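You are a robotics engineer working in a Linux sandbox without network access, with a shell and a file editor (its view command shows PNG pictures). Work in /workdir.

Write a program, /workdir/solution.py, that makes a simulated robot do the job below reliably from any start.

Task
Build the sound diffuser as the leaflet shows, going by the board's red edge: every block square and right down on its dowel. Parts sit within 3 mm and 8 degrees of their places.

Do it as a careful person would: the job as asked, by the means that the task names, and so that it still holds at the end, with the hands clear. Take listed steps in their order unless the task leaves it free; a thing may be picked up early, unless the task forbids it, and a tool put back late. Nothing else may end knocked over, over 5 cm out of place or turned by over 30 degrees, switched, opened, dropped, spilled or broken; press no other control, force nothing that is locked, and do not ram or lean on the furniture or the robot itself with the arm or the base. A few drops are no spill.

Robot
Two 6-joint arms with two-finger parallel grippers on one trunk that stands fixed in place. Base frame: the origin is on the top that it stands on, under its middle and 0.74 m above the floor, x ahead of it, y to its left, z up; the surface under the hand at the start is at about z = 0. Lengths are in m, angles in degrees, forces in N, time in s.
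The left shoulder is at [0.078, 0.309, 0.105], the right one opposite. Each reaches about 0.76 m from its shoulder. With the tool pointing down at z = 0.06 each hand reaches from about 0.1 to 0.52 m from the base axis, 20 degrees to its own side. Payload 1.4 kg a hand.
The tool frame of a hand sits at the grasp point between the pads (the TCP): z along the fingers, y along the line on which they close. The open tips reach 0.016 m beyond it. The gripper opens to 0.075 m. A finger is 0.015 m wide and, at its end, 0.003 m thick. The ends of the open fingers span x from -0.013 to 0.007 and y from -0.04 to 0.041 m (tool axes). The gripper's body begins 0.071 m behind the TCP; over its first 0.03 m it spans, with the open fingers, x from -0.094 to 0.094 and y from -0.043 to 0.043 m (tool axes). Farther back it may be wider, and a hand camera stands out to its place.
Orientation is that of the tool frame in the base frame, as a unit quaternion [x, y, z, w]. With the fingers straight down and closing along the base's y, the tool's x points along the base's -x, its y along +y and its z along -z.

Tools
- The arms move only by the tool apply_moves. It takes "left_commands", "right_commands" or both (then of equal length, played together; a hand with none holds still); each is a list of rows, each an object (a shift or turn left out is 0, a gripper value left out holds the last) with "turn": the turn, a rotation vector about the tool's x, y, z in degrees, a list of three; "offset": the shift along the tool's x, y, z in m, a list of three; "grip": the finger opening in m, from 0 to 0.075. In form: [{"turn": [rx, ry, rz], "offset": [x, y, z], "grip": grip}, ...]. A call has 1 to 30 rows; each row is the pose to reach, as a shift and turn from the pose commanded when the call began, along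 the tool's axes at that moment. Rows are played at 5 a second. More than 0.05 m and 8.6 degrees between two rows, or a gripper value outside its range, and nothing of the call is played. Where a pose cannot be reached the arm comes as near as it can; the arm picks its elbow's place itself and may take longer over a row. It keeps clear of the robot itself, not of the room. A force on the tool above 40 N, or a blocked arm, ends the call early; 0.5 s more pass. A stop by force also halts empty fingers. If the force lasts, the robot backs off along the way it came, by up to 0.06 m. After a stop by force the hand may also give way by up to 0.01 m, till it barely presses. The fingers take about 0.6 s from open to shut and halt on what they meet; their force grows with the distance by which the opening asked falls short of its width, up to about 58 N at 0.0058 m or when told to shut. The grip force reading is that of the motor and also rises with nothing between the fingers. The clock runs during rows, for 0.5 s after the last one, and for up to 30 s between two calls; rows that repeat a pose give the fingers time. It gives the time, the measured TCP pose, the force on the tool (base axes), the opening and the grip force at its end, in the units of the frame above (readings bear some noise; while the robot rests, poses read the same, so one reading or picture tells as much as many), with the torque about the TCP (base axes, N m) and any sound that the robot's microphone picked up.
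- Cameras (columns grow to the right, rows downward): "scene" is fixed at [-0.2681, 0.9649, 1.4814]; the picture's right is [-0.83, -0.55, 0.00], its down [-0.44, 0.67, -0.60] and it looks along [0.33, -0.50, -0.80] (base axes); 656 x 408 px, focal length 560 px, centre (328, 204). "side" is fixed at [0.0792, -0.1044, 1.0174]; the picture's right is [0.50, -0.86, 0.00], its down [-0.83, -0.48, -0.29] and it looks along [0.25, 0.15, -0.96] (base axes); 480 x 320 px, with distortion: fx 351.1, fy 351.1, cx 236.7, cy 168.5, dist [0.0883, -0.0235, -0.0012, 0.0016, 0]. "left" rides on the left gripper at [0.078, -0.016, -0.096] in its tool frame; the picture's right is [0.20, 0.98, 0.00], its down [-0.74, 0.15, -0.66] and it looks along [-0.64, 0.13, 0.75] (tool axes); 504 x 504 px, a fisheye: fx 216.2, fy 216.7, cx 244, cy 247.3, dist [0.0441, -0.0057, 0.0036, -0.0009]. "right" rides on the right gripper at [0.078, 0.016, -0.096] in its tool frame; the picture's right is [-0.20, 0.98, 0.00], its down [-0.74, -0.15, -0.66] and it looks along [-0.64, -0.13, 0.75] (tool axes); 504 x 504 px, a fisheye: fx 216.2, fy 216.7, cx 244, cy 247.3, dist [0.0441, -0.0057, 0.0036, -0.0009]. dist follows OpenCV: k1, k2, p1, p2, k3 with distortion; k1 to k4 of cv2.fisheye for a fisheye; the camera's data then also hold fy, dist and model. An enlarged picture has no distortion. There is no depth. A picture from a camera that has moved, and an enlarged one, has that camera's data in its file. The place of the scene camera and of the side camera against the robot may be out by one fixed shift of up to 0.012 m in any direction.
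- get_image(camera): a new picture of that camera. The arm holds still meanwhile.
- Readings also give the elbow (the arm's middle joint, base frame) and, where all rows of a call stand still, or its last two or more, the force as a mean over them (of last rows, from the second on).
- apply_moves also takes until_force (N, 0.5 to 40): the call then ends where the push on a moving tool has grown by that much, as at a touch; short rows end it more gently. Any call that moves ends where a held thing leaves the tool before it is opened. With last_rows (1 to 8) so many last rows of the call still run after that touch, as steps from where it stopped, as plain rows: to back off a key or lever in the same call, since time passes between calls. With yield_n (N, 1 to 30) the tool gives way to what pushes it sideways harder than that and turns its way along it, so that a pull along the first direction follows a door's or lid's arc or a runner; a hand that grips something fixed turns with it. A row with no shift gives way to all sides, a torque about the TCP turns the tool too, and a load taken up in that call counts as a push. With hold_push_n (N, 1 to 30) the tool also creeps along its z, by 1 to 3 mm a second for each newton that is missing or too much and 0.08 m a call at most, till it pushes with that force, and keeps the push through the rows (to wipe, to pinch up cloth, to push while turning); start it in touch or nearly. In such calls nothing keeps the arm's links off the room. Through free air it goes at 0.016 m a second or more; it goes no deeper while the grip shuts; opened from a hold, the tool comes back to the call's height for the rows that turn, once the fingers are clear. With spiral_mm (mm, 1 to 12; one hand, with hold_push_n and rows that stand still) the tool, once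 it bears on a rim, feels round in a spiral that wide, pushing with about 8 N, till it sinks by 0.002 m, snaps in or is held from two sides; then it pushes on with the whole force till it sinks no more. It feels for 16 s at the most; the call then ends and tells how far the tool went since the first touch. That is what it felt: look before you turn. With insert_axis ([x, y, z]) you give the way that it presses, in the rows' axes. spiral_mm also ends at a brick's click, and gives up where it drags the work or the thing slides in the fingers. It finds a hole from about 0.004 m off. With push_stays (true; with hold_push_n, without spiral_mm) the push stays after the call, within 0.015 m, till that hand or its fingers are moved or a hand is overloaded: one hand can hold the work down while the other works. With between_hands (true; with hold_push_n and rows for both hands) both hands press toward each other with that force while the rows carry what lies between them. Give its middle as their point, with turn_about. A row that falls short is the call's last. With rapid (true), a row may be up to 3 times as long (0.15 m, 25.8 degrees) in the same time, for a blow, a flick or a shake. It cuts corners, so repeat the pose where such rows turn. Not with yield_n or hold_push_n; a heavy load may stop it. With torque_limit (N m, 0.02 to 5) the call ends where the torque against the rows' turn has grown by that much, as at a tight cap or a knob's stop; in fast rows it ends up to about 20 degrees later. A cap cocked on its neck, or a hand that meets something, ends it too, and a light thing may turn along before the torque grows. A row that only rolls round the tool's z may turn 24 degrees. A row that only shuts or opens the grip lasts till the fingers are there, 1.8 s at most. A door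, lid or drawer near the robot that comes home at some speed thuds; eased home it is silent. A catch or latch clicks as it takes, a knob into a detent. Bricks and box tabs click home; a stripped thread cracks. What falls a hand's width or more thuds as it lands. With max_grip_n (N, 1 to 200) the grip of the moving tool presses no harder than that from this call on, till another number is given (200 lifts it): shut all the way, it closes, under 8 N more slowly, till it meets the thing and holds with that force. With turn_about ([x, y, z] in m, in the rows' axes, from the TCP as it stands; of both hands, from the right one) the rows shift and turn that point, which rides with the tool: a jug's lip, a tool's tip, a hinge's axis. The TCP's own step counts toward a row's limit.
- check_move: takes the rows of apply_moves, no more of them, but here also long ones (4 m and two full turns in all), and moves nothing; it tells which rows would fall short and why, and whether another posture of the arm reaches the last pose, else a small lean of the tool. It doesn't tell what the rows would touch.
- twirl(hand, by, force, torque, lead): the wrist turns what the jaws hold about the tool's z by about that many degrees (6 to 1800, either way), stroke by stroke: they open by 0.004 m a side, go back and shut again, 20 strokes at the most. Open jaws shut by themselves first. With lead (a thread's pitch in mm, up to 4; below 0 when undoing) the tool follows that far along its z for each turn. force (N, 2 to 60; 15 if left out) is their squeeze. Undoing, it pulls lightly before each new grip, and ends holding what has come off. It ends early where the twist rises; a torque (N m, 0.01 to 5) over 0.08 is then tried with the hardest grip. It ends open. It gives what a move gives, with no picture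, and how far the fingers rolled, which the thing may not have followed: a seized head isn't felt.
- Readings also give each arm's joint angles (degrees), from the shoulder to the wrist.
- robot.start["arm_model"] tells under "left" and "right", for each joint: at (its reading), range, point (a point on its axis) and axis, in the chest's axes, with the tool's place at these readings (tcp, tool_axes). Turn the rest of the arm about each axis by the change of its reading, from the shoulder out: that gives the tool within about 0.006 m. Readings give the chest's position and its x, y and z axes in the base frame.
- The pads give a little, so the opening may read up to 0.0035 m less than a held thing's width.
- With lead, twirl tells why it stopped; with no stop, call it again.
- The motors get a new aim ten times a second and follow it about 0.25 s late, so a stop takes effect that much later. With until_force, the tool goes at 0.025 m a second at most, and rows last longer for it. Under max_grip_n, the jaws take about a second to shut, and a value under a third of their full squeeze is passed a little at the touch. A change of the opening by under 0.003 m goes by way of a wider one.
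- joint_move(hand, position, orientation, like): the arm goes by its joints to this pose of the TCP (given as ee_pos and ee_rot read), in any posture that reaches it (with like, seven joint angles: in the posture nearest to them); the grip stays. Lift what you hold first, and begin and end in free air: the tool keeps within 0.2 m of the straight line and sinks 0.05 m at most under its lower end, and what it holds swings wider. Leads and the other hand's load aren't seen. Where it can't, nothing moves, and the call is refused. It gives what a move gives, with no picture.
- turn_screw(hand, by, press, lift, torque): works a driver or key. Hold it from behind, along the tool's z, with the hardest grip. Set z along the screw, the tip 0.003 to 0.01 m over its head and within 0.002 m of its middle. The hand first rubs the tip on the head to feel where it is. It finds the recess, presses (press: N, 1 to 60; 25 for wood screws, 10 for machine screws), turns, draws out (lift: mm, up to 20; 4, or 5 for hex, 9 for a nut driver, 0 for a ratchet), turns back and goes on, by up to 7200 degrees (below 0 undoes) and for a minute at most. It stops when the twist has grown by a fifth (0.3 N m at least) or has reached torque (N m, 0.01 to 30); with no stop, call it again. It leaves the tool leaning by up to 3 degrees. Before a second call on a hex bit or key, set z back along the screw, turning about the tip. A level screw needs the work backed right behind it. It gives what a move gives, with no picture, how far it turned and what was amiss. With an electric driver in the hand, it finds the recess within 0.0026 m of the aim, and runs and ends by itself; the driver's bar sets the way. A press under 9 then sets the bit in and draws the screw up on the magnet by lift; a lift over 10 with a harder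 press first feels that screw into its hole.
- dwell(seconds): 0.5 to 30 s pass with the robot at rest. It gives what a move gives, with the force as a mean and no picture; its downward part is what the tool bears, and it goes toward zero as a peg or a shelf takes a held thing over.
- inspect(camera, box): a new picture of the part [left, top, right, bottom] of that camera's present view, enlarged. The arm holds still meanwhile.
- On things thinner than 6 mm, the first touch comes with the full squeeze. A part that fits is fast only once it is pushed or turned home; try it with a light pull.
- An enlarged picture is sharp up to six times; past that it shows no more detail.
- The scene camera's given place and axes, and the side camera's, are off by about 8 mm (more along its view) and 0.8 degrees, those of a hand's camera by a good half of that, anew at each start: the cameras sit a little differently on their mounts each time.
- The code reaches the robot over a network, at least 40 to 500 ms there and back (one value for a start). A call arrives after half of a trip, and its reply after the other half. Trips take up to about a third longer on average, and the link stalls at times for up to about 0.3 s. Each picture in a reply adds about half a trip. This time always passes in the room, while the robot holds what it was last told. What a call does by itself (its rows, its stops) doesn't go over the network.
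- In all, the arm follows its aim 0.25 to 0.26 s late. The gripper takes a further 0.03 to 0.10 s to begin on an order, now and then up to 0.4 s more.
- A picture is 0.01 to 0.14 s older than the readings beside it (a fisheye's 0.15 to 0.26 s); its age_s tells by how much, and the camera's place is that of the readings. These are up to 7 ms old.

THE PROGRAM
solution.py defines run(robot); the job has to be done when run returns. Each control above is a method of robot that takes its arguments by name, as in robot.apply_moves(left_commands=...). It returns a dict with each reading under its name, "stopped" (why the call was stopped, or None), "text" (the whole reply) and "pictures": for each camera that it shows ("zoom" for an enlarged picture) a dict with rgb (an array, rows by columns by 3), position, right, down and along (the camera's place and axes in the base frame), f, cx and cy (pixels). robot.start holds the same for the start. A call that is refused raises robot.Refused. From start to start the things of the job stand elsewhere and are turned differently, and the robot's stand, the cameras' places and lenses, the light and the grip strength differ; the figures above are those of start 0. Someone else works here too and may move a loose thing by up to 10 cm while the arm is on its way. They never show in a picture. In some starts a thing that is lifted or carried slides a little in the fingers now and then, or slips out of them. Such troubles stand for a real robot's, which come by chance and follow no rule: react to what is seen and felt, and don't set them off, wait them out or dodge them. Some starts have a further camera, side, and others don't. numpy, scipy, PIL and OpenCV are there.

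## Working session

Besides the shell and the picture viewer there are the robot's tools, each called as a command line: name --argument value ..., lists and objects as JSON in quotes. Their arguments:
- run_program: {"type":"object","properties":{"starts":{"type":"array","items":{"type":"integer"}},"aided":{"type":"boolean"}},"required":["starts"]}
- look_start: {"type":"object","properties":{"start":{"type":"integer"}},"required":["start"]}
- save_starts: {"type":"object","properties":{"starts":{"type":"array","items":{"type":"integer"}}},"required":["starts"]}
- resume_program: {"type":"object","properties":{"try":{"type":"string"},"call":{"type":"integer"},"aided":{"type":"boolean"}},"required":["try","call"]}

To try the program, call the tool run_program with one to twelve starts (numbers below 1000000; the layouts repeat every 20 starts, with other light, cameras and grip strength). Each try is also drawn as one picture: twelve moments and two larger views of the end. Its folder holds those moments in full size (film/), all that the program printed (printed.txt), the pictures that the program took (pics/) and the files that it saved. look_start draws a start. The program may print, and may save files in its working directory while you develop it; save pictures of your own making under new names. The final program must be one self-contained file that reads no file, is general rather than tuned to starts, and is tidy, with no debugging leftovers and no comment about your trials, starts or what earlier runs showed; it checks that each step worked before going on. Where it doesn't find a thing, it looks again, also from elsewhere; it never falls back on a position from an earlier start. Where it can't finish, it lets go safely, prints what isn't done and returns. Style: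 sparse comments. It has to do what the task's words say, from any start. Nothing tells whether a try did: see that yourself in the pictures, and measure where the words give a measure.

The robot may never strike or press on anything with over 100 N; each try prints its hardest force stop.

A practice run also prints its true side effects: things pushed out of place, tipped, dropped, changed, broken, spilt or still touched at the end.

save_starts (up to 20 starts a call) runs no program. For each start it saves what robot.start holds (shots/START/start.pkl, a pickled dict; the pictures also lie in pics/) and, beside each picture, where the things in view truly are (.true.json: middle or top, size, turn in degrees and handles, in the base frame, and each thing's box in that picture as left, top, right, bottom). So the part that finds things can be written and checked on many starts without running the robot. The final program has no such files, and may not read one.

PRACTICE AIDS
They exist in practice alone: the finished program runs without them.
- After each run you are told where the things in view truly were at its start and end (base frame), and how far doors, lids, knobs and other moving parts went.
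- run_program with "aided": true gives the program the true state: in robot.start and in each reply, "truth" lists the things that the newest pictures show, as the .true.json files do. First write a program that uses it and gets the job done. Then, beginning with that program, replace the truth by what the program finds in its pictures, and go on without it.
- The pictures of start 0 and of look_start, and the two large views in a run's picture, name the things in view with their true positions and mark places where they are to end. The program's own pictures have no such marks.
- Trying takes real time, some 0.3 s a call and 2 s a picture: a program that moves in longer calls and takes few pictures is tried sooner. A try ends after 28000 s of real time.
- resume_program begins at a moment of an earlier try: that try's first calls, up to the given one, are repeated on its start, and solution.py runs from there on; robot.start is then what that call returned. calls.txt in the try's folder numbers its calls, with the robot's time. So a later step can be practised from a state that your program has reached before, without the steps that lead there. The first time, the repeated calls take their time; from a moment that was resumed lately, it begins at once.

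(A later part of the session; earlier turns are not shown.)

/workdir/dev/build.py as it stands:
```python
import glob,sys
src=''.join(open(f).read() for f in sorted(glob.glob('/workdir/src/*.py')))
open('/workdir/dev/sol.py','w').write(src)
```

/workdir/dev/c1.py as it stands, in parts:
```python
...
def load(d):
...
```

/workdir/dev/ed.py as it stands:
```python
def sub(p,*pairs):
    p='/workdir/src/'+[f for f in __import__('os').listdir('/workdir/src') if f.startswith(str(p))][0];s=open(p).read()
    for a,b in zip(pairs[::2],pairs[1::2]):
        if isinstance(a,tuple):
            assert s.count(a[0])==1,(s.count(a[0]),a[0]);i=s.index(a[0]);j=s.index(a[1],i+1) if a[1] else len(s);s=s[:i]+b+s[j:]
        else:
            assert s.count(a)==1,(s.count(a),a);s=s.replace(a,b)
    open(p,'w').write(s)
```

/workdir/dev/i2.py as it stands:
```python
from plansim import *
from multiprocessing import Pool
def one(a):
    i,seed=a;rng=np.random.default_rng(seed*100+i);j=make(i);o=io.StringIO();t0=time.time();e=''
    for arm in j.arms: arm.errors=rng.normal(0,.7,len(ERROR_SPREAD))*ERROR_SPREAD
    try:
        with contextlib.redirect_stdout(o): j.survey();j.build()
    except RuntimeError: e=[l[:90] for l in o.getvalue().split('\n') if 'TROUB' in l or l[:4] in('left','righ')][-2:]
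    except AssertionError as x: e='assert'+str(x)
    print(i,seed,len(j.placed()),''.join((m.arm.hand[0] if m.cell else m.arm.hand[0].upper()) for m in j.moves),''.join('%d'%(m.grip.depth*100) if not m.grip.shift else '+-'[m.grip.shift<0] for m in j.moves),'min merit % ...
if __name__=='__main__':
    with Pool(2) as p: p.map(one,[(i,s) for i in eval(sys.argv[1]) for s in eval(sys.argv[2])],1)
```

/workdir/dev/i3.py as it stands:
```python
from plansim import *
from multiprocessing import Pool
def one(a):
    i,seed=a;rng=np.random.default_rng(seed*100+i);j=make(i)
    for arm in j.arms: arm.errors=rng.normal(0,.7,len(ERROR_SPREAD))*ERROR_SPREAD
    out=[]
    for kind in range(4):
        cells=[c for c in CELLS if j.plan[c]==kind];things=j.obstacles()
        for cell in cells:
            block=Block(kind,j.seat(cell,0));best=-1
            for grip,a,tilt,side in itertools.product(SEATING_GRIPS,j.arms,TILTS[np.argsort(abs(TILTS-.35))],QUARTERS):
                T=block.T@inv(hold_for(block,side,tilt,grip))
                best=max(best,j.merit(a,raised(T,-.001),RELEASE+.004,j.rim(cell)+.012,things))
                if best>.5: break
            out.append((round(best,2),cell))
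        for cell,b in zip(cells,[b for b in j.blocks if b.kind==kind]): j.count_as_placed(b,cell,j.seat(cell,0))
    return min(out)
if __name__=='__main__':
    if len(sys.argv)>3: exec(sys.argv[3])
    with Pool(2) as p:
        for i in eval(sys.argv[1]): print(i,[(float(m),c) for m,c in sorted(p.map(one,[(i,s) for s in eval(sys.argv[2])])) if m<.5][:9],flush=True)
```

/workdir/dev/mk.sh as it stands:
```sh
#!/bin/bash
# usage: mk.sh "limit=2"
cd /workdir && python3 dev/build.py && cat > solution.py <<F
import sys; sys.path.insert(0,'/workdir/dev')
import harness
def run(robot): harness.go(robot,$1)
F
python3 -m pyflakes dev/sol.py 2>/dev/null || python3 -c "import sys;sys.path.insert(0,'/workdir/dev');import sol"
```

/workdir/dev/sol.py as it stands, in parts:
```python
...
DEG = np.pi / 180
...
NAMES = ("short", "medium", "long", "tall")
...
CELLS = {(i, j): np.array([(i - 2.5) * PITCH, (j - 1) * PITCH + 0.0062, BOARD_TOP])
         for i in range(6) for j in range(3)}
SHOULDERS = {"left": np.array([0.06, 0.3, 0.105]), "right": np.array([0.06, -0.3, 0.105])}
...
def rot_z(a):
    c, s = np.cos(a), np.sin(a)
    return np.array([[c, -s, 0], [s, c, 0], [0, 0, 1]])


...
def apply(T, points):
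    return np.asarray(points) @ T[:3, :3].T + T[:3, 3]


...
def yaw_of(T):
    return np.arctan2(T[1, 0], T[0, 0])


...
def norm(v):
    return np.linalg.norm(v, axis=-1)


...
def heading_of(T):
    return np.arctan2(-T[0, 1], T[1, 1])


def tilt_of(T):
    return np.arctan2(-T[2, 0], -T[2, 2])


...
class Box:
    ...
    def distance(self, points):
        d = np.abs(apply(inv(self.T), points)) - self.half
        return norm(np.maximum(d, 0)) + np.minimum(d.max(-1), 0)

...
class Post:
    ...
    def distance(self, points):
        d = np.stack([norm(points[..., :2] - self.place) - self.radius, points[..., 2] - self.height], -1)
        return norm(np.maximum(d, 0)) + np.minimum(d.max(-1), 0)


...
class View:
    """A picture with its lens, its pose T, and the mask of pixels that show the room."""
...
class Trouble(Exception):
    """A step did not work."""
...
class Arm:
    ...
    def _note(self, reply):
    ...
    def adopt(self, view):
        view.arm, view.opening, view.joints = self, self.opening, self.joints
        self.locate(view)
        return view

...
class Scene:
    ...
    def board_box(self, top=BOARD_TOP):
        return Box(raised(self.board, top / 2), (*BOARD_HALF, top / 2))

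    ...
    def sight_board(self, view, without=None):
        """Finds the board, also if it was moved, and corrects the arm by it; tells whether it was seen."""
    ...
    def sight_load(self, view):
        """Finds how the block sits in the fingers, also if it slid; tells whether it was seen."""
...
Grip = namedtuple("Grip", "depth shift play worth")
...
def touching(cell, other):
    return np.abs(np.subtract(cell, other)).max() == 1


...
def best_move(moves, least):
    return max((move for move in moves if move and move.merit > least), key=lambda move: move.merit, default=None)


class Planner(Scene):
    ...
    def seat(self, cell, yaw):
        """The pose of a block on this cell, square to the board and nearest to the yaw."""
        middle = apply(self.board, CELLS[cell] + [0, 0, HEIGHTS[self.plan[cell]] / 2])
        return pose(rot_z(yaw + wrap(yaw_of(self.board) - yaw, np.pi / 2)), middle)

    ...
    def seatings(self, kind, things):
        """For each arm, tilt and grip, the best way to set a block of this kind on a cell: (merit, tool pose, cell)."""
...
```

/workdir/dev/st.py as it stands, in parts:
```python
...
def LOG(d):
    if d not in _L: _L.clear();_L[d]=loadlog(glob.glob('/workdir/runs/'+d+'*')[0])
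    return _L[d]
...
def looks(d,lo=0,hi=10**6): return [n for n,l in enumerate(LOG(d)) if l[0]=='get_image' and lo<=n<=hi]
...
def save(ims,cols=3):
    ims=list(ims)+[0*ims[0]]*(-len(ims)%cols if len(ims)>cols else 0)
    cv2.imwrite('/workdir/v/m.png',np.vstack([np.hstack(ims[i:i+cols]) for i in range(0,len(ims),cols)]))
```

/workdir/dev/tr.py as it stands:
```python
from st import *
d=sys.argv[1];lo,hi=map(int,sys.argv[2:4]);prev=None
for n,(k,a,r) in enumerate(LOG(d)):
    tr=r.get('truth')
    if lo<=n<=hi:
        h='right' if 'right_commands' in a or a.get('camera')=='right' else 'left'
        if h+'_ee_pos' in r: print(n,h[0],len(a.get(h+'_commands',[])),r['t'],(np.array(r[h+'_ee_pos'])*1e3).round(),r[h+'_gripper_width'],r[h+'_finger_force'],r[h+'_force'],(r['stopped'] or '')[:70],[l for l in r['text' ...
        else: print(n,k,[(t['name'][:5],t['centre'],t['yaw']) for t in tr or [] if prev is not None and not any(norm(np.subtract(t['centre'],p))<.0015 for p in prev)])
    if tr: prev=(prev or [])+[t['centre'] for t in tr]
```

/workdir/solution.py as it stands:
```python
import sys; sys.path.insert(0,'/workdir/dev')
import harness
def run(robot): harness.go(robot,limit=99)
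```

```bash
cd /workdir/dev; for x in "SEATING_GRIPS+=[Grip(.011,.8,.018,.6)]" "SEATING_GRIPS+=[Grip(.011,.8,.018,.6)];TILTS=np.array([-24,-19,-11,-2,6,11,15,20,25,30,38])*DEG" "SEATING_GRIPS+=[Grip(.011,.8,.018,.6),Grip(.005,.8,.018,.6)]" "SEATING_GRIPS+=[Grip(.007,.8,.018,.6)]" "SEATING_GRIPS+=[Grip(.007,.8,.018,.6)];TILTS=np.array([-24,-19,-11,-2,6,11,14,17,20,25,30,38,44])*DEG"; do echo "$x"; python3 i3.py "[8,13,18]" "range(60)" "$x"; done
```

```text
SEATING_GRIPS+=[Grip(.011,.8,.018,.6)]
8 [(0.32, (3, 0)), (0.35, (1, 0)), (0.37, (3, 0)), (0.37, (3, 0)), (0.39, (1, 0)), (0.4, (1, 0)), (0.4, (3, 0)), (0.41, (3, 0)), (0.43, (3, 0))]
13 [(0.31, (1, 0)), (0.34, (1, 0)), (0.35, (1, 0)), (0.45, (1, 0)), (0.46, (1, 0))]
18 [(-0.63, (1, 0)), (0.19, (1, 0)), (0.21, (1, 0)), (0.21, (1, 0)), (0.21, (1, 0)), (0.22, (1, 0)), (0.22, (1, 0)), (0.22, (1, 0)), (0.25, (1, 0))]
SEATING_GRIPS+=[Grip(.011,.8,.018,.6)];TILTS=np.array([-24,-19,-11,-2,6,11,15,20,25,30,38])*DEG
8 [(0.32, (3, 0)), (0.37, (3, 0)), (0.37, (3, 0)), (0.39, (3, 0)), (0.4, (3, 0)), (0.4, (3, 0)), (0.41, (3, 0)), (0.43, (3, 0)), (0.44, (3, 0))]
13 []
18 [(0.19, (1, 0)), (0.23, (0, 1)), (0.23, (0, 1)), (0.25, (1, 0)), (0.25, (1, 0)), (0.25, (1, 0)), (0.29, (1, 0)), (0.3, (1, 0)), (0.3, (1, 0))]
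SEATING_GRIPS+=[Grip(.011,.8,.018,.6),Grip(.005,.8,.018,.6)]
8 [(0.41, (3, 0)), (0.47, (3, 0)), (0.48, (1, 0))]
13 []
18 [(0.21, (1, 0)), (0.22, (1, 0)), (0.22, (1, 0)), (0.25, (1, 0)), (0.25, (1, 0)), (0.26, (1, 0)), (0.27, (1, 0)), (0.29, (1, 0)), (0.32, (1, 0))]
SEATING_GRIPS+=[Grip(.007,.8,.018,.6)]
8 [(0.34, (3, 0)), (0.35, (3, 0)), (0.41, (3, 0)), (0.42, (3, 0)), (0.45, (3, 0)), (0.46, (3, 0)), (0.48, (1, 0)), (0.48, (1, 0)), (0.48, (3, 0))]
13 []
18 [(-0.56, (1, 0)), (-0.25, (1, 0)), (0.2, (1, 0)), (0.22, (1, 0)), (0.22, (1, 0)), (0.24, (1, 0)), (0.25, (0, 1)), (0.25, (1, 0)), (0.26, (1, 0))]
SEATING_GRIPS+=[Grip(.007,.8,.018,.6)];TILTS=np.array([-24,-19,-11,-2,6,11,14,17,20,25,30,38,44])*DEG
8 [(0.34, (3, 0)), (0.35, (3, 0)), (0.41, (3, 0)), (0.42, (3, 0)), (0.45, (3, 0)), (0.46, (3, 0)), (0.48, (3, 0)), (0.49, (3, 0)), (0.49, (3, 0))]
13 []
18 [(0.25, (0, 1)), (0.27, (0, 1)), (0.3, (0, 1)), (0.3, (0, 1)), (0.32, (0, 1)), (0.35, (0, 1)), (0.37, (0, 1)), (0.38, (0, 1)), (0.39, (0, 1))]
```

```bash
cd /workdir/dev && python3 - <<'EOF'
from ed import sub
sub(5,"TILTS = np.array([-24, -19, -11, -2, 6, 14, 20, 25, 30, 38]) * DEG","TILTS = np.array([-24, -19, -11, -2, 6, 11, 14, 17, 20, 25, 30, 38]) * DEG",
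"SEATING_GRIPS = [Grip(0.022, 0, 0.018, 1.0), Grip(0.011, 0, 0.018, 0.8), Grip(0.011, 0, 0.01, 0.5)]",
"""SEATING_GRIPS = [Grip(0.022, 0, 0.018, 1.0), Grip(0.011, 0, 0.018, 0.8), Grip(0.008, 0.8, 0.018, 0.55),
                 Grip(0.011, 0, 0.01, 0.5)]""","TILTS[5:]","TILTS[6:]",
"for other in cells if touching(cell, other)]\n","for other in cells if other != cell]\n",
"# A cell waits for a neighbour that would be hard to reach over it.","# A cell waits for those that would be hard to reach later.",
"any(touching(cell, other) and later[other] < min(later[cell], 0.4) for other in ways)","min(later.values()) < min(later[cell], 0.4)",
"(0.15 if waits else 1)","(0.1 if waits else 1)")
EOF
cd /workdir; dev/mk.sh "limit=99"; cd dev; python3 i3.py "[8,13,18]" "range(100)"; timeout 500 python3 i2.py "[18]" "range(12)"
```

```text
8 [(0.35, (3, 0)), (0.35, (3, 0)), (0.37, (3, 0)), (0.39, (3, 0)), (0.42, (3, 0)), (0.43, (3, 0)), (0.43, (3, 0)), (0.44, (3, 0)), (0.45, (3, 0))]
13 [(0.47, (1, 0))]
18 [(0.2, (1, 0)), (0.2, (1, 0)), (0.25, (1, 0)), (0.25, (1, 0)), (0.26, (1, 0)), (0.26, (1, 0)), (0.27, (0, 1)), (0.27, (1, 0)), (0.27, (1, 0))]
18 0 18 rllllrllllrllrrlll 222222122+2222221+ min merit 0.39 cpu 66 
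18 1 18 lrlllrlllrllllrrll 2222221222222+2211 min merit 0.28 cpu 153 
18 3 18 lrlllrlllrllllrrlLr 2222221222222+22111 min merit 0.45 cpu 88 
18 4 18 lrlllrlllrllllrrlLr 2222221222222+22211 min merit 0.21 cpu 134 
18 2 18 lrlllrllllrllllrrLr +22222122+222++2211 min merit 0.19 cpu 368 
18 5 18 lrlllrlllrllllrrlLr 2222221222222+22111 min merit 0.42 cpu 94 
18 6 18 lrlllrlllrllllrrll 222222122222212211 min merit 0.49 cpu 36 
```

```bash
cd /workdir/dev && python3 - <<'EOF'
from ed import sub
sub(5,('        for blocks, least in itertools.product((astray','        raise Trouble(f"no {NAMES'),
'''        at_best = max((min(way[0], how[2].worth) for how, way in seatings.items()), default=0)
        for blocks, bar in ((astray, 0.45), (due, min(0.45, 0.8 * at_best))):
            for share in (1, 0.6, 0.3, 0):
                for way, block in itertools.product((direct, by_a_spot, freeing)[:2 if share == 1 else 3], blocks):
                    if best_move([way(block)], share * bar):
                        return way(block)
''')
EOF
cd /workdir; dev/mk.sh "limit=99"; cd dev; timeout 570 python3 i2.py "[18]" "range(24)"
```

```text
18 1 18 lrlllrllllllllrrll 222222122+222+2211 min merit 0.37 cpu 35 
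18 0 18 rllllrllllrllrrlll 222222122+2222221+ min merit 0.39 cpu 52 
18 3 18 lrlllrlllrllllrrlLr 2222221222222+22111 min merit 0.45 cpu 36 
18 4 18 lrlllrlllrllllrrlLr 2222221222222+22211 min merit 0.21 cpu 35 
18 5 18 lrlllrlllrllllrrlLr 2222221222222+22111 min merit 0.42 cpu 35 
18 2 18 lrlllrllllrllllrrLr +22222122+222++2211 min merit 0.19 cpu 140 
18 6 18 lrlllrlllrllllrrll 222222122222212211 min merit 0.49 cpu 31 
18 7 18 lrlllrlllrllllrrll 222222122222212211 min merit 0.46 cpu 32 
18 8 18 rllllrlllrlllrrlLrl 222222122222222211+ min merit 0.21 cpu 32 
18 9 18 rllllrllllrlllrrll 2222+21221222+2211 min merit 0.26 cpu 50 
18 10 18 rllllrllllllllrrll 222222122122212211 min merit 0.32 cpu 49 
18 11 18 lrlllrllllrlllrrll 222222122+222+2221 min merit 0.37 cpu 32 
18 13 18 lrlllrllllrlllrrll 222222122+222+2211 min merit 0.35 cpu 33 
18 12 18 rllllrllllllllrrlLr 2222221221222122211 min merit 0.39 cpu 52 
18 15 18 rllllrllllrllrrlLrl 222222122+22222211+ min merit 0.20 cpu 35 
18 14 18 lrlllrllllrlllrrlLr 222222122+222+22111 min merit 0.37 cpu 38 
18 16 18 lrlllrlllrllllrrll 2222221222222+2211 min merit 0.48 cpu 36 
18 17 18 lrlllrlllrllllrrlLr 2222221222222+22111 min merit 0.43 cpu 39 
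18 18 18 lrlllrllllrlllrrlLr 222222122+222+22111 min merit 0.38 cpu 39 
18 19 18 lrlllrlllrrlllrrlLr 2222221222212+22111 min merit 0.37 cpu 38 
18 20 18 lrlllrlllrllllrrlLr 2222221222222+22211 min merit 0.34 cpu 39 
18 21 18 lrlllrlllrllllrrlLr 2222221222222+22111 min merit 0.37 cpu 39 
18 22 18 lrlllrlllrllllrrll 2222221222222+2211 min merit 0.47 cpu 36 
18 23 18 lrlllrlllrllllrrlLr 2222221222222+22111 min merit 0.40 cpu 39 
```

```bash
cd /workdir/dev; cp sol.py /tmp/sol_a.py; nohup python3 i2.py "[i for i in range(20) if i!=18]" "range(5)" > /tmp/i2.txt 2>&1 &
cd /workdir; cat > dev/retry.py <<'EOF'
import sys,glob,re
for f in [x for a in sys.argv[1:] for x in sorted(glob.glob('/workdir/runs/%s*/dbg.txt'%a))]:
    for seg in re.split(r'\n(?=left |right )',open(f).read()):
        if seg.count('    hover')>1 or seg.count('    home')>1:
            print(f.split('/')[-2],'\n'.join(l[:24] if 'STOP' in l else l[:110] for l in seg.split('\n') if not re.match(r'\s+(board \d|hole|doubt|block|gripped|rim)',l)).split('home')[0][:1300],'home',seg.split('home')[1].split('\n')[0] if 'home' in seg else '')
EOF
python3 dev/retry.py 023
```

```text
023_start110 right tall [ 0.419 -0.144  0.056] 0 38 (0, 1) 89 38 merit 0.79 friction 4.2 call 287
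    load 0.94/87 [-1.3 -0.   0.6  0.5  0.2  0. ]
    hover    [ -0.1  -2.6 131.4] [ 0.4  0.8 -0.4] [2.6 2.  1.7]
    between  [ 0.4 -1.3 18.8] [-0.2 -0.1 -0.2] [0.7 1.9 0.6]
    load 0.93/87 [-0.3  0.1  0.2  0.1  0.1 -0. ]
    dowel    [-0.3 -0.8 18.7] [-0.2  0.3 -0.3] [0.7 1.9 0.6]
    STOP right stopped i
     home      [-1.8  2.2 11.1] [ 0.  -0.5 -0.3] [-2.2 -2.7 -0.2]
023_start111 right long [ 0.309 -0.165  0.044] -1 38 (3, 2) 78 38 merit 0.80 friction 3.0 call 205
    load 0.99/74 [ 0.3  0.  -3.2  0.2 -0.6  0. ]
    load again 0.99/74 0.00 [ 0.3  0.  -3.2  0.2 -0.6  0. ]
    hover    [ 0.8 -0.4 77.2] [ 0.1  0.1 -0.2] [2.9 4.3 1.5]
    between  [ 0.1  0.4 20.4] [ 0.1 -0.1 -0. ] [4.4 7.3 1.8]
    load 0.97/37 [-0.6  0.1  0.  -0.  -0.3 -0. ]
    dowel    [ 0.6 -0.5 19.3] [-0.1 -0.3 -0.2] [4.4 7.3 1.8]
     home      [0.2 2.3 7. ] [-0.1 -1.3 -0.1] [-1.5 -5.4 12. ]
023_start111 left tall [0.378 0.427 0.058] -3 30 (0, 1) -12 30 merit 0.86 friction 3.2 call 349
    load 0.99/83 [-0.2  0.3  1.5  0.   0.1 -0. ]
    hover    [ -2.8   0.6 135.1] [0.  0.1 0.1] [ 0.5  0.1 -1.2]
    between  [-0.2  0.1 19.1] [-0.   0.   0.1] [1.4 0.4 0.6]
    load 0.99/67 [-0.5 -0.1  0.1 -0.1  0.   0. ]
    dowel    [-0.2  0.7 19. ] [-0.1  0.1  0.1] [1.4 0.4 0.6]
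    STOP left stopped in
     home      [-0.3  0.1 10.1] [-0.2 -0.1  0.2] [-2.5  0.  -2. ]
023_start112 right long [ 0.366 -0.185  0.045] -5 38 (5, 0) 87 38 merit 0.78 friction 3.7 call 220
    load 0.94/65 [-1.4 -0.2  1.3  0.1  0.1  0.1]
    hover    [-0.7 -1.9 82.4] [-0.1  0.7 -0.8] [3.5 2.8 0.8]
    between  [ 0.9 -0.5 18.7] [0.1 0.1 0.1] [4.  3.4 0.6]
    load 0.93/65 [ 0.  -0.1  0.1 -0.1  0.1 -0. ]
    dowel    [-0.   0.8 18.7] [0.  0.3 0.3] [4.  3.4 0.6]
     home      [-0.5  5.7  8.3] [ 0.4 -1.7  0.1] [-2.  -4.3 14.3]
023_start113 right tall [ 0.383 -0.135  0.058] -5 30 (3, 0) 81 30 merit 0.85 friction 4.1 call 289
    load 1.00/78 [-0.1  1.   0.3  0.1  0.1  0. ]
    hover    [  3.8  -2.3 108.4] [ 0.6  0.6 -0.7] [-0.4 -2.6 -1.8]
    between  [-1.7  0.6 19.4] [ 0.2 -0.2  0.2] [1.3 2.6 0.3]
    load 0.98/62 [-0.1  0.4  0.3 -0.2  0.1  0. ]
    dowel    [-1.3 -0.2 17.8] [ 0.1 -0.1  0.1] [ 1.2  3.6 -0.5]
    STOP right stopped i
     home      [1.5 0.4 9.1] [-0.6  0.2 -0.1] [1.1 1.9 1.2]
023_start114 left tall [0.251 0.04  0.054] -54 38 (4, 1) -1 38 merit 0.67 friction 2.5 call 380
    load 0.99/82 [ 0.3 -0.3  0.4  0.2 -0.1 -0. ]
    hover    [ -1.4   0.2 132.2] [ 0.4 -0.1  0. ] [ 0.6 -2.3  2.3]
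    between  [-0.6  0.6 19.1] [-0.  -0.2  0.1] [ 0.5 -0.9  2.1]
    load 0.90/52 [ 0.  -0.4  2.   0.  -0.  -0. ]
    dowel    [-0.4 -0.4 17.8] [ 0.1  0.  -0.2] [0.2 0.2 1.7]
    STOP left stopped in
    touch    [ 3.8 -0.1  6.8] [-1.2 -0.1  0. ] [-0.8  0.8 -2.8]
     home      [ 7.8 -0.2  3.6] [-1.8  0.   0.3] [-4.9 -0.3 17.7]
023_start117 right tall [ 0.441 -0.132  0.058] -2 38 (3, 0) 84 38 merit 0.80 friction 3.3 call 294
    load 0.90/70 [-1.9  0.2  1.6  0.1  0.2  0. ]
    hover    [ -1.9  -4.1 106.7] [ 0.2  1.  -0.2] [2.  4.1 1.7]
    between  [ 0.2 -0.3 20.3] [0.  0.1 0.2] [-0.1  0.9  0.9]
    load 0.91/45 [ 0.6 -0.4 -0.  -0.2 -0.1 -0.1]
    dowel    [ 0.2  0.5 20.8] [-0.2 -0.   0.1] [-0.1  0.9  0.9]
    STOP right stopped i
     home      [-1.3  2.9 10.5] [ 0.  -0.7  0.1] [-1.5 -1.9 -1.1]
023_start118 left short [0.184 0.499 0.019] 177 -24 (0, 0) 1 -24 merit 0.50 friction 2.0 call 94
    load 0.99/52 [ 0.4 -0.3  1.1  0.  -0.   0.1]
    hover    [ 2.6 -0.9 42.5] [0.4 0.3 0.4] [-0.2  0.4  1.5]
    between  [ 0.1 -0.4 18.3] [0.2 0.  0.2] [ 0.4 -0.5  0.9]
    load 1.00/54 [ 0.1  0.   0.7 -0.  -0.  -0. ]
    dowel    [-0.  -0.8 17.9] [ 0.3 -0.   0. ] [ 0.1 -0.2  1.3]
    STOP left stopped in
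     home      [-0.3 -0.  10.4] [-0.2 -0.1  0. ] [1.7 0.7 1. ]
023_start119 right tall [ 0.444 -0.24   0.057] 3 30 (5, 2) 85 30 merit 0.85 friction 3.5 call 276
    load 0.92/65 [ 0.6 -0.2  0.8  0.1  0.3  0.1]
    hover    [-2.8 -2.4 82. ] [-0.1  1.  -0. ] [3.2 2.5 1.9]
    between  [ 0.8 -0.1 18.1] [-0.2 -0.   0.1] [2.9 3.3 1.3]
    load 0.96/64 [ 0.4 -0.1 -0.2 -0.1  0.2  0.1]
    dowel    [ 0.7  0.6 18.1] [-0.3  0.2  0.3] [2.9 3.3 1.3]
    STOP right stopped i
     home      [-2.3  2.  10.7] [ 0.1 -0.9  0. ] [-2.  -2.1 -0.3]
```

```bash
cd /workdir/dev; cat h13.py; cat > i4.py <<'EOF'
from st import *
import io,contextlib,os
out=[]
for d in sorted(os.path.basename(x) for a in sys.argv[1:] for x in glob.glob('/workdir/runs/%s*'%a)):
    L=LOG(d);ix=looks(d)
    for a,b in zip(ix,ix[1:]):
        if 'state' not in L[a][2] or 'until_force' not in L[a-1][1]: continue
        job=pickle.loads(L[a][2]['state']);arm=[x for x in job.arms if x.hand==L[a][1]['camera']][0]
        if not arm.load or job.board_box(1).distance(arm.T[:3,3])>0: continue
        view=arm.adopt(View(L[a][2]['pictures'][arm.hand],arm.balance))
        with contextlib.redirect_stdout(io.StringIO()): job.sight_board(view);job.sight_load(view)
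        T=arm.T@arm.hold;cell=min(CELLS,key=lambda c:norm((apply(job.board,CELLS[c])-T[:3,3])[:2]));S=job.seat(cell,yaw_of(T))
        f=lambda tr,p:min((np.array(t['centre']) for t in tr if 'block' in t['name']),key=lambda c:norm(c-p),default=np.zeros(3))
        t0=f(L[a][2]['truth'],T[:3,3]);t1=min((f(L[c][2]['truth'],S[:3,3]) for c in ix if c>a),key=lambda c:norm(c-S[:3,3])+5*abs(c[2]-S[2,3]))
        R=rot_z(heading_of(arm.T));e=((t0-t1)-(T-S)[:3,3])@R*1e3
        if norm(e)>12 or norm(t1-S[:3,3])>.02: e=e*np.nan
        c=[c for c in range(a+1,b) if 'until_force' in L[c][1]]
        if not c: continue
        foot=np.array([0,0,-arm.load.half[2]]);off=lambda:(apply(arm.T@arm.hold,foot)-apply(job.board,CELLS[cell]))@R*1e3
        if c[0]>a+1: arm._note(L[c[0]-1][2])
        o0=off();arm._note(L[c[0]][2]);o1=off()
        out.append((int(d.split('start')[1]),a,arm.hand=='right',arm.load.kind,tilt_of(arm.T)/DEG,norm((T[:3,3]-SHOULDERS[arm.hand])[:2])*1e3,*e,*o0,*o1))
np.save('/tmp/i4.npy',out);print(len(out))
EOF
timeout 570 python3 i4.py 022 023
```

```text
# collect load sightings with truth into one file
from st import *
out=[]
for f in sorted(glob.glob('/workdir/runs/*/log.pkl')):
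    d=f.split('/')[-2]
    if d[:3] not in sys.argv[1:] or d in('020_start60','017_start44'): continue
    L=LOG(d);k=0
    for n in looks(d):
        r=L[n][2];job=pickle.loads(r['state']);h=L[n][1]['camera'];arm=[x for x in job.arms if x.hand==h][0]
        k=k+1 if arm.load else 0
        if arm.load: out.append((d,n,k,h,r['state'],r['pictures'][h],r['truth']))
pickle.dump(out,open('/tmp/loads.pkl','wb'));print(len(out))
298
```

```bash
cd /workdir/dev; cat > i5.py <<'EOF'
import numpy as np
np.set_printoptions(precision=1,suppress=True,linewidth=200)
R=np.load('/tmp/i4.npy');miss=R[:,14]>4
print('start call right kind tilt reach | true-est | before | after');print(R[miss])
for h in(0,1):
  for lo,hi in((-40,17),(17,23),(23,33),(33,45)):
    k=(R[:,2]==h)&(R[:,4]>lo)&(R[:,4]<=hi)
    if k.sum(): print(h,lo,hi,k.sum(),miss[k].sum(),np.nanmean(R[k,6:9],0),np.nanstd(R[k,6:9],0),R[k,9:11].mean(0),R[k,9:11].std(0),R[k&~miss,12:14].mean(0))
t=R[:,6:8]+R[:,9:11]
for ax in(0,1):
  print([(float(lo),int(k.sum()),int(miss[k].sum())) for lo in np.arange(-4,4,.5) for k in[(t[:,ax]>=lo)&(t[:,ax]<lo+.5)] if k.sum()])
EOF
python3 i5.py; cat /tmp/i2.txt | awk '{print $1,$2,$3,$8,$11,$12,$13,$14}' | tr '\n' ';'
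```

```text
start call right kind tilt reach | true-est | before | after
[[107.  223.    0.    2.   42.1 257.   -2.8  -0.3  -0.2   2.3   0.3  15.7   4.3   0.4  11.6]
 [107.  298.    1.    3.   41.5 518.9   nan   nan   nan  -0.2  -0.4  17.7  13.   -0.6  10. ]
 [107.  346.    0.    3.   30.8 250.6   nan   nan   nan  -0.3   0.3  18.8   2.8   0.5  10.6]
 [109.  341.    0.    3.   29.9 301.8   nan   nan   nan  -0.7   0.6  19.1   0.3  -0.9  11.4]
 [ 60.  220.    1.    2.   42.8 529.5  -3.1   0.5  -1.3  -0.1  -0.6  18.1   1.3   0.9   9.3]
 [ 60.  314.    1.    3.   41.4 471.6   0.1   0.2   0.1  -0.4   0.5  17.2   1.8   2.2  11.2]
 [ 65.  227.    0.    2.   43.7 300.   -1.4  -0.4  -0.1   4.1   0.1  16.6   9.    2.2  12.9]
 [110.  298.    1.    3.   38.8 417.1   nan   nan   nan  -0.8   0.3  18.7   2.1   1.9  11.1]
 [111.  217.    1.    2.   38.5 533.6  -1.2  -0.7  -0.3  -0.4  -0.7  19.3   2.3   0.3   7. ]
 [111.  360.    0.    3.   30.3 233.9   nan   nan   nan  -0.4   0.7  19.   -0.3   0.   10.1]
 [112.  232.    1.    2.   39.8 506.   -0.   -0.   -0.7   0.8   0.1  18.7   5.7   0.8   8.3]
 [113.  301.    1.    3.   30.5 482.7   nan   nan   nan  -0.4   1.2  17.8   0.6  -1.4   9.1]
 [114.  392.    0.    3.   39.4 221.6  -0.8   0.1  -7.   -0.4  -0.4  17.8   3.8  -0.    6.8]
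 [117.  305.    1.    3.   38.8 491.    nan   nan   nan   0.5  -0.1  20.8   2.8   1.6  10.5]
 [118.  107.    0.    0.  -24.1 114.6  -0.4  -0.3   0.6  -0.   -0.8  17.9  -0.3  -0.   10.4]
 [118.  115.    0.    0.  -24.4 114.3  -0.2  -0.1   0.9  -0.9   0.1  19.1  -0.    0.1  10.6]
 [119.  288.    1.    3.   31.6 456.9   nan   nan   nan   0.6  -0.6  18.1   1.8   2.4  10.7]]
0 -40 17 13 2 [-0.5 -0.3  0.1] [0.6 0.3 0.5] [-0.   0.1] [0.5 0.4] [ 0.1 -0.1]
0 17 23 128 0 [-0.6 -0.  -0.1] [0.6 0.5 0.5] [-0.  0.] [0.5 0.4] [ 0.3 -0. ]
0 23 33 37 3 [-0.6 -0.1 -0.6] [0.7 0.5 0.4] [0.2 0. ] [0.5 0.5] [ 0.5 -0.1]
0 33 45 18 3 [-1.1 -0.1 -0.9] [1.  0.5 1.7] [ 0.6 -0.1] [1.1 0.4] [ 1.7 -0. ]
1 -40 17 2 0 [-0.7 -0.2 -0.6] [0.  0.4 0.4] [0.4 0.3] [0.7 0.3] [-0.3 -0. ]
1 17 23 36 0 [-0.5  0.1 -0.4] [0.5 0.5 0.6] [-0.   0.1] [0.5 0.4] [0.2 0.1]
1 23 33 25 2 [-0.4 -0.1 -0.2] [0.3 0.6 0.4] [-0.  -0.1] [0.5 0.5] [0.1 0.1]
1 33 45 37 7 [-1.  -0.  -0.3] [0.8 0.4 0.6] [ 0.1 -0.1] [0.5 0.5] [0.5 0. ]
[(-3.5, 1, 1), (-3.0, 1, 0), (-2.5, 8, 0), (-2.0, 11, 1), (-1.5, 63, 2), (-1.0, 43, 1), (-0.5, 72, 2), (0.0, 26, 0), (0.5, 14, 1), (1.0, 4, 0), (1.5, 1, 0), (2.5, 1, 1)]
[(-2.0, 3, 0), (-1.5, 12, 2), (-1.0, 30, 0), (-0.5, 98, 5), (0.0, 52, 1), (0.5, 36, 1), (1.0, 13, 0), (1.5, 1, 0)]
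0 0 18 0.60    ;0 1 18 0.63    ;0 2 18 0.59    ;0 3 18 0.61    ;
```

```bash
cd /workdir; sed -i "s/.split('home')\[0\]\[:1300\].*/.split('home',1)[-1])/" dev/retry.py; python3 dev/retry.py 023 | grep -v -E "between|placed|STOP" | cut -c1-90; grep -n "^DOWEL\|^SIDE\|^BOARD\|^HOLE" src/*.py
```

```text
023_start110      [-1.8  2.2 11.1] [ 0.  -0.5 -0.3] [-2.2 -2.7 -0.2]
    load 0.94/88 [-1.  -0.2  0.2 -0.1  0.5  0.1]
    hover    [  1.1  -2.6 132.9] [-0.1  0.5  0.4] [-2.3 -0.7 -2.3]
    load 0.90/88 [-0.2  0.1 -0.  -0.1  0.3 -0.1]
    dowel    [ 0.8  0.5 17.7] [-0.2  0.2 -0.1] [-2.6 -2.3 -3.1]
    home     [-0.6  0.1  0.1] [ 0.  -0.3 -0.1] [0.5 0.6 8.1]
023_start111      [0.2 2.3 7. ] [-0.1 -1.3 -0.1] [-1.5 -5.4 12. ]
    load 0.99/74 [-1.1 -0.1  0.1  0.   0.1  0. ]
    hover    [-0.3 -0.3 85.4] [ 0.  -0.3  0.3] [2.4 4.  1.7]
    load 0.91/37 [ 0.   0.1  0.   0.   0.  -0. ]
    dowel    [-0.7 -0.3 17.7] [ 0.   0.2 -0.2] [2.8 4.3 1.3]
    home     [ 0.3  1.5 -1. ] [-0.1 -0.4 -0.2] [2.6 4.9 6.2]
023_start111      [-0.3  0.1 10.1] [-0.2 -0.1  0.2] [-2.5  0.  -2. ]
    load 1.00/83 [ 0.1  0.2 -0.   0.1  0.2 -0. ]
    hover    [ -0.   -0.3 133. ] [ 0.1  0.2 -0.3] [-1.1 -1.4 -3. ]
    load 0.99/69 [-0.6 -0.2  0.1 -0.   0.1  0. ]
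    dowel    [-0.1 -0.1 17.8] [-0.1  0.1  0.1] [ 1.8  1.  -0.4]
    home     [ 0.1 -0.4 -0.5] [-0.2 -0.2  0.1] [-2.6 -0.2 13.5]
023_start112      [-0.5  5.7  8.3] [ 0.4 -1.7  0.1] [-2.  -4.3 14.3]
    load 0.92/66 [-1.  -0.2 -0.5 -0.2  0.1  0.1]
    hover    [ 3.2 -3.1 84. ] [-0.3 -0.5  0.1] [-5.3 -3.7 -4.2]
    load 0.87/66 [-0.3  0.1  0.1 -0.   0.1  0.1]
    dowel    [-0.1  0.6 19. ] [ 0.1  0.1 -0.1] [-0.1  0.6  0.5]
    home     [ 0.1  1.6 -0.2] [-0.1 -0.3 -0.1] [3.3 1.6 4. ]
023_start113      [1.5 0.4 9.1] [-0.6  0.2 -0.1] [1.1 1.9 1.2]
    load 0.99/77 [ 0.2  1.3  0.3  0.6 -0.   0.1]
    hover    [ -1.4  -1.9 109.1] [0.2 0.1 0.1] [-1.7 -4.  -3.4]
    load 1.00/63 [-0.1 -0.4 -0.2  0.2 -0.1 -0. ]
    dowel    [-0.2  1.1 17.7] [-0.1 -0.   0. ] [ 0.7  1.6 -1.2]
    home     [-0.2 -0.5 -0.2] [-0.2 -0.  -0.1] [1.5 2.8 5.1]
023_start114      [ 7.8 -0.2  3.6] [-1.8  0.   0.3] [-4.9 -0.3 17.7]
    load 0.56/84 [ 0.3  2.8 -0.3  0.2 -0.5  0.1]
    load again 0.97/88 0.47 [ 0.3  4.4 -5.6  5.2 -0.3 -0. ]
    hover    [ -9.2   0.  127.1] [ 5.3 -0.5  0.3] [-0.7  1.  -3.9]
    load 0.93/56 [-0.7  1.9  0.1  0.1 -0.   0.1]
    dowel    [ 0.5  0.1 19.3] [ 0.1 -0.2  0. ] [-1.4 -0.7 -2.5]
    home     [ 2.  -0.6 -0.3] [-0.7  0.2 -0.1] [-5.7 -1.5  9.8]

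023_start117      [-1.3  2.9 10.5] [ 0.  -0.7  0.1] [-1.5 -1.9 -1.1]
    load 0.85/70 [-1.5 -0.   0.1 -0.4  0.4  0. ]
    load again 0.96/70 0.09 [-0.8 -0.2  0.3 -0.1  2.1  0. ]
    hover    [  2.   -2.8 107.2] [0.1 2.2 0.1] [-2.2 -4.5 -3.4]
    load 0.94/40 [-0.1 -0.   0.   0.1  0.   0. ]
    dowel    [-0.4  0.1 17.3] [ 0.1 -0.2 -0.1] [ 0.2 -0.2 -2. ]
    home     [0.3 3.3 0.5] [ 0.  -0.5 -0.2] [0.6 1.3 0.5]
023_start118      [-0.3 -0.  10.4] [-0.2 -0.1  0. ] [1.7 0.7 1. ]
    load 0.99/54 [ 0.  -0.1 -0.1  0.   0.   0. ]
    hover    [ 0.9  0.1 41.7] [-0.2 -0.1  0.1] [-0.7  0.1 -0.6]
    load 1.00/54 [ 0.   0.1  0.2 -0.  -0.   0. ]
    dowel    [-0.9  0.1 19.1] [ 0.  -0.2 -0.4] [-2.   0.  -0.6]
    home     [-0.   0.1 10.6] [ 0.1 -0.3 -0.3] [1.3 0.  2. ]
    dowel    [-1.5 -0.6 17. ] [ 0.2  0.3 -0.1] [ 2.   0.5 -0.2]
    home     [-1.9 -0.4 12.1] [0.2 0.4 0.1] [ 1.3 -0.7  2. ]
    dowel    [ 1.7 -0.5 17.1] [0.  0.1 0.1] [-1.6  0.7 -1.3]
    home     [ 0.4  0.4 -1.3] [-0.1 -0.6  0.1] [1.1 0.7 6.9]
023_start119      [-2.3  2.  10.7] [ 0.1 -0.9  0. ] [-2.  -2.1 -0.3]
    load 0.95/65 [-0.6  0.1  0.2  0.   0.4  0.1]
    hover    [ 0.1 -2.2 83.2] [ 0.1  0.2 -0.1] [-3.  -1.2 -2.9]
    load 0.97/65 [ 0.3 -0.2 -0.1 -0.2  0.2 -0.1]
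    dowel    [ 0.3 -0.8 17.5] [-0.3  0.3  0. ] [5.3 4.2 1. ]
    home     [ 0.2  0.3 -0. ] [-0.4 -0.   0.1] [1.8 0.  7.8]
src/1_geom.py:18:SIDE = 0.038
src/1_geom.py:21:BOARD_HALF = np.array([0.14, 0.085])
src/1_geom.py:22:BOARD_TOP = 0.021
src/1_geom.py:25:DOWEL = 0.014
src/1_geom.py:26:DOWEL_RADIUS = 0.004
```

```bash
cd /workdir; (cd dev; python3 - <<'EOF'
from ed import sub
sub(5,("PROBES = ","SPOTS = "),"PROBES = np.array([(0, 0), (-18, 0), (18, 0), (-8, 17), (-8, -17), (-32, 0), (32, 0), (-8, 32), (-8, -32)]) * 1e-4\n")
EOF
); grep -B12 -A28 "not seen in" runs/023_start116/dbg.txt | cut -c1-120; cd dev; python3 tr.py 023_start116 238 256
```

```text
left long [0.357 0.378 0.043] 2 20 (1, 0) -16 20 merit 0.98 friction 2.4 call 232
    block 0.57 0.94/77 [-0.3 -0.5  0.2]
    gripped 0.0371 [-0.7 -0.4 -0.3 -0.  -0.1  0.1]
    board 0.97/303 [ 0.7  1.1  0.2 -0.1  0.1  0. ]
    load 0.81/68 [ 0.3  0.4  1.3 -0.1  0.3 -0. ]
    load again 0.81/68 0.00 [ 0.3  0.4  1.3 -0.1  0.3 -0. ]
    hover    [  0.7   0.8 108.9] [-0.3  0.6 -0.2] [-0.8  0.4 -1.6]
    rim      [-1.4  0.5 84.5] [ 0.1  0.2 -0.4] [ 4.8 -1.6  2.1]
    between  [ 0.5 -0.5 19.6] [-0.  -0.1 -0.1] [0.3 0.  0.5]
    board 0.94/363 [-0.4  0.1 -0.1  0.   0.2 -0.2]
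    load 0.55/40 [ 0.   0.   0.  -0.1  0.   0. ]
    load again 0.57/39 0.03 [-0.2 -0.   0.  -0.1  0.3  0. ]
  TROUBLE Trouble('the block is not seen in the fingers') call 244
    load 0.97/67 [-0.5 -0.2 -0.2  0.1 -0.4 -0.1]
    down [-0.1  0.5 -2. ] [ 0.6 -2.5  9.3]
left long [ 0.17  -0.099  0.041] -75 20 (1, 0) -16 20 merit 0.99 friction 2.6 call 255
    block 0.71 0.97/77 [0.1 0.4 0.2]
    gripped 0.0371 [ 0.9 -1.  -0.3 -0.   0.1  0.1]
    board 0.96/310 [ 0.6 -0.4  0.3 -0.2  0.1  0.2]
    load 0.84/68 [ 1.2  0.2  0.7 -0.1  0.2 -0. ]
    hover    [  1.    0.1 107.4] [-0.2  0.5 -0.4] [ 2.6 -1.5  1.4]
    rim      [-0.4 -0.4 84. ] [-0.3  0.3 -0. ] [-1.8  1.8 -3.6]
    between  [ 0.3 -0.  19.4] [0.1 0.  0. ] [ 2.3 -1.8  2.3]
    board 0.94/364 [-0.6  0.3 -0.2  0.   0.2 -0.1]
    load 0.62/38 [ 0.2  0.  -0.  -0.1  0.   0. ]
    load again 0.63/38 0.00 [ 0.1  0.  -0.1 -0.1  0.2  0. ]
    dowel    [-0.1  0.4 19.3] [0.1 0.4 0.1] [ 2.3 -1.8  2.3]
    home     [ 0.1 -0.1 -1.2] [-0. -0. -0.] [1.9 0.3 8.8]
    board 0.95/331 [ 0.5  0.2  0.3 -0.  -0.1 -0.2]
    placed 0.85/53 [-0.   0.4 -0.7 -0.1 -0.1  0.8]
left long [0.427 0.526 0.044] -2 20 (3, 2) -16 20 merit 0.94 friction 3.0 call 271
    block 0.63 0.95/77 [ 0.3 -1.6  1.5]
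    gripped 0.0371 [-0.2 -0.  -1.1  0.1 -0.   0.1]
    board 0.97/338 [-0.4 -0.2 -0.2  0.1  0.1  0.2]
    load 0.78/66 [-0.4  0.4  0.6  0.1  0.3 -0. ]
    load again 0.80/66 0.01 [-0.3  0.4  0.4  0.1  0.6 -0. ]
    hover    [ -1.8  -0.2 108.6] [ 0.3  0.8 -0.3] [-0.2 -1.1  1.3]
    rim      [-0.7  0.4 83.9] [ 0.2  0.1 -0.2] [ 2.5 -3.2  3. ]
    between  [ 1.1  1.7 20.7] [0.2 0.  0. ] [0.2 0.4 0.3]
    board 0.92/379 [ 0.3 -0.3  0.3 -0.  -0.1  0.1]
    load 0.71/39 [-1.4 -0.7  0.6 -0.1  0.1  0.1]
238 l 1 404.2 [357. 371.  67.] 0.0371 57.2 [-1.0, 0.4, -0.6]  
239 l 2 405.2 [358. 371.  85.] 0.0371 57.5 [-0.3, 0.6, -2.3]  
240 l 11 408.0 [354. 162. 194.] 0.0371 57.5 [-0.8, 0.4, -1.6]  
241 get_image []
242 l 2 409.8 [351. 161. 170.] 0.0371 57.7 [4.8, -1.6, 2.1]  
243 l 14 413.2 [353. 160. 105.] 0.0371 57.6 [0.3, 0.0, 0.5]  
244 get_image []
245 l 5 415.5 [353. 161. 159.] 0.0371 57.9 [-2.2, 1.3, -3.9]  
246 l 22 421.0 [ 159. -102.   92.] 0.0371 57.5 [-0.9, 2.1, -0.2]  
247 get_image []
248 l 8 423.5 [ 158. -103.   69.] 0.0371 57.9 [0.6, -2.5, 9.3]  
249 l 1 425.4 [ 158. -103.   70.] 0.0561 0.0 [0.6, -0.2, 0.8]  
250 l 4 426.8 [ 160. -103.  115.] 0.0561 0.1 [-0.2, 1.0, -2.2]  
251 l 26 432.7 [195. 455. 231.] 0.0561 0.1 [1.0, 0.1, 0.6]  
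252 r 12 435.7 [ 112. -150.  186.] 0.0503 0.1 [-0.2, -0.7, 0.1]  
253 get_image []
254 r 12 439.0 [ 163. -179.  184.] 0.0503 0.1 [0.4, 0.0, -0.6]  
255 get_image []
256 r 18 444.2 [ 242. -352.  218.] 0.0503 0.3 [-1.6, 1.0, -2.5]  
```

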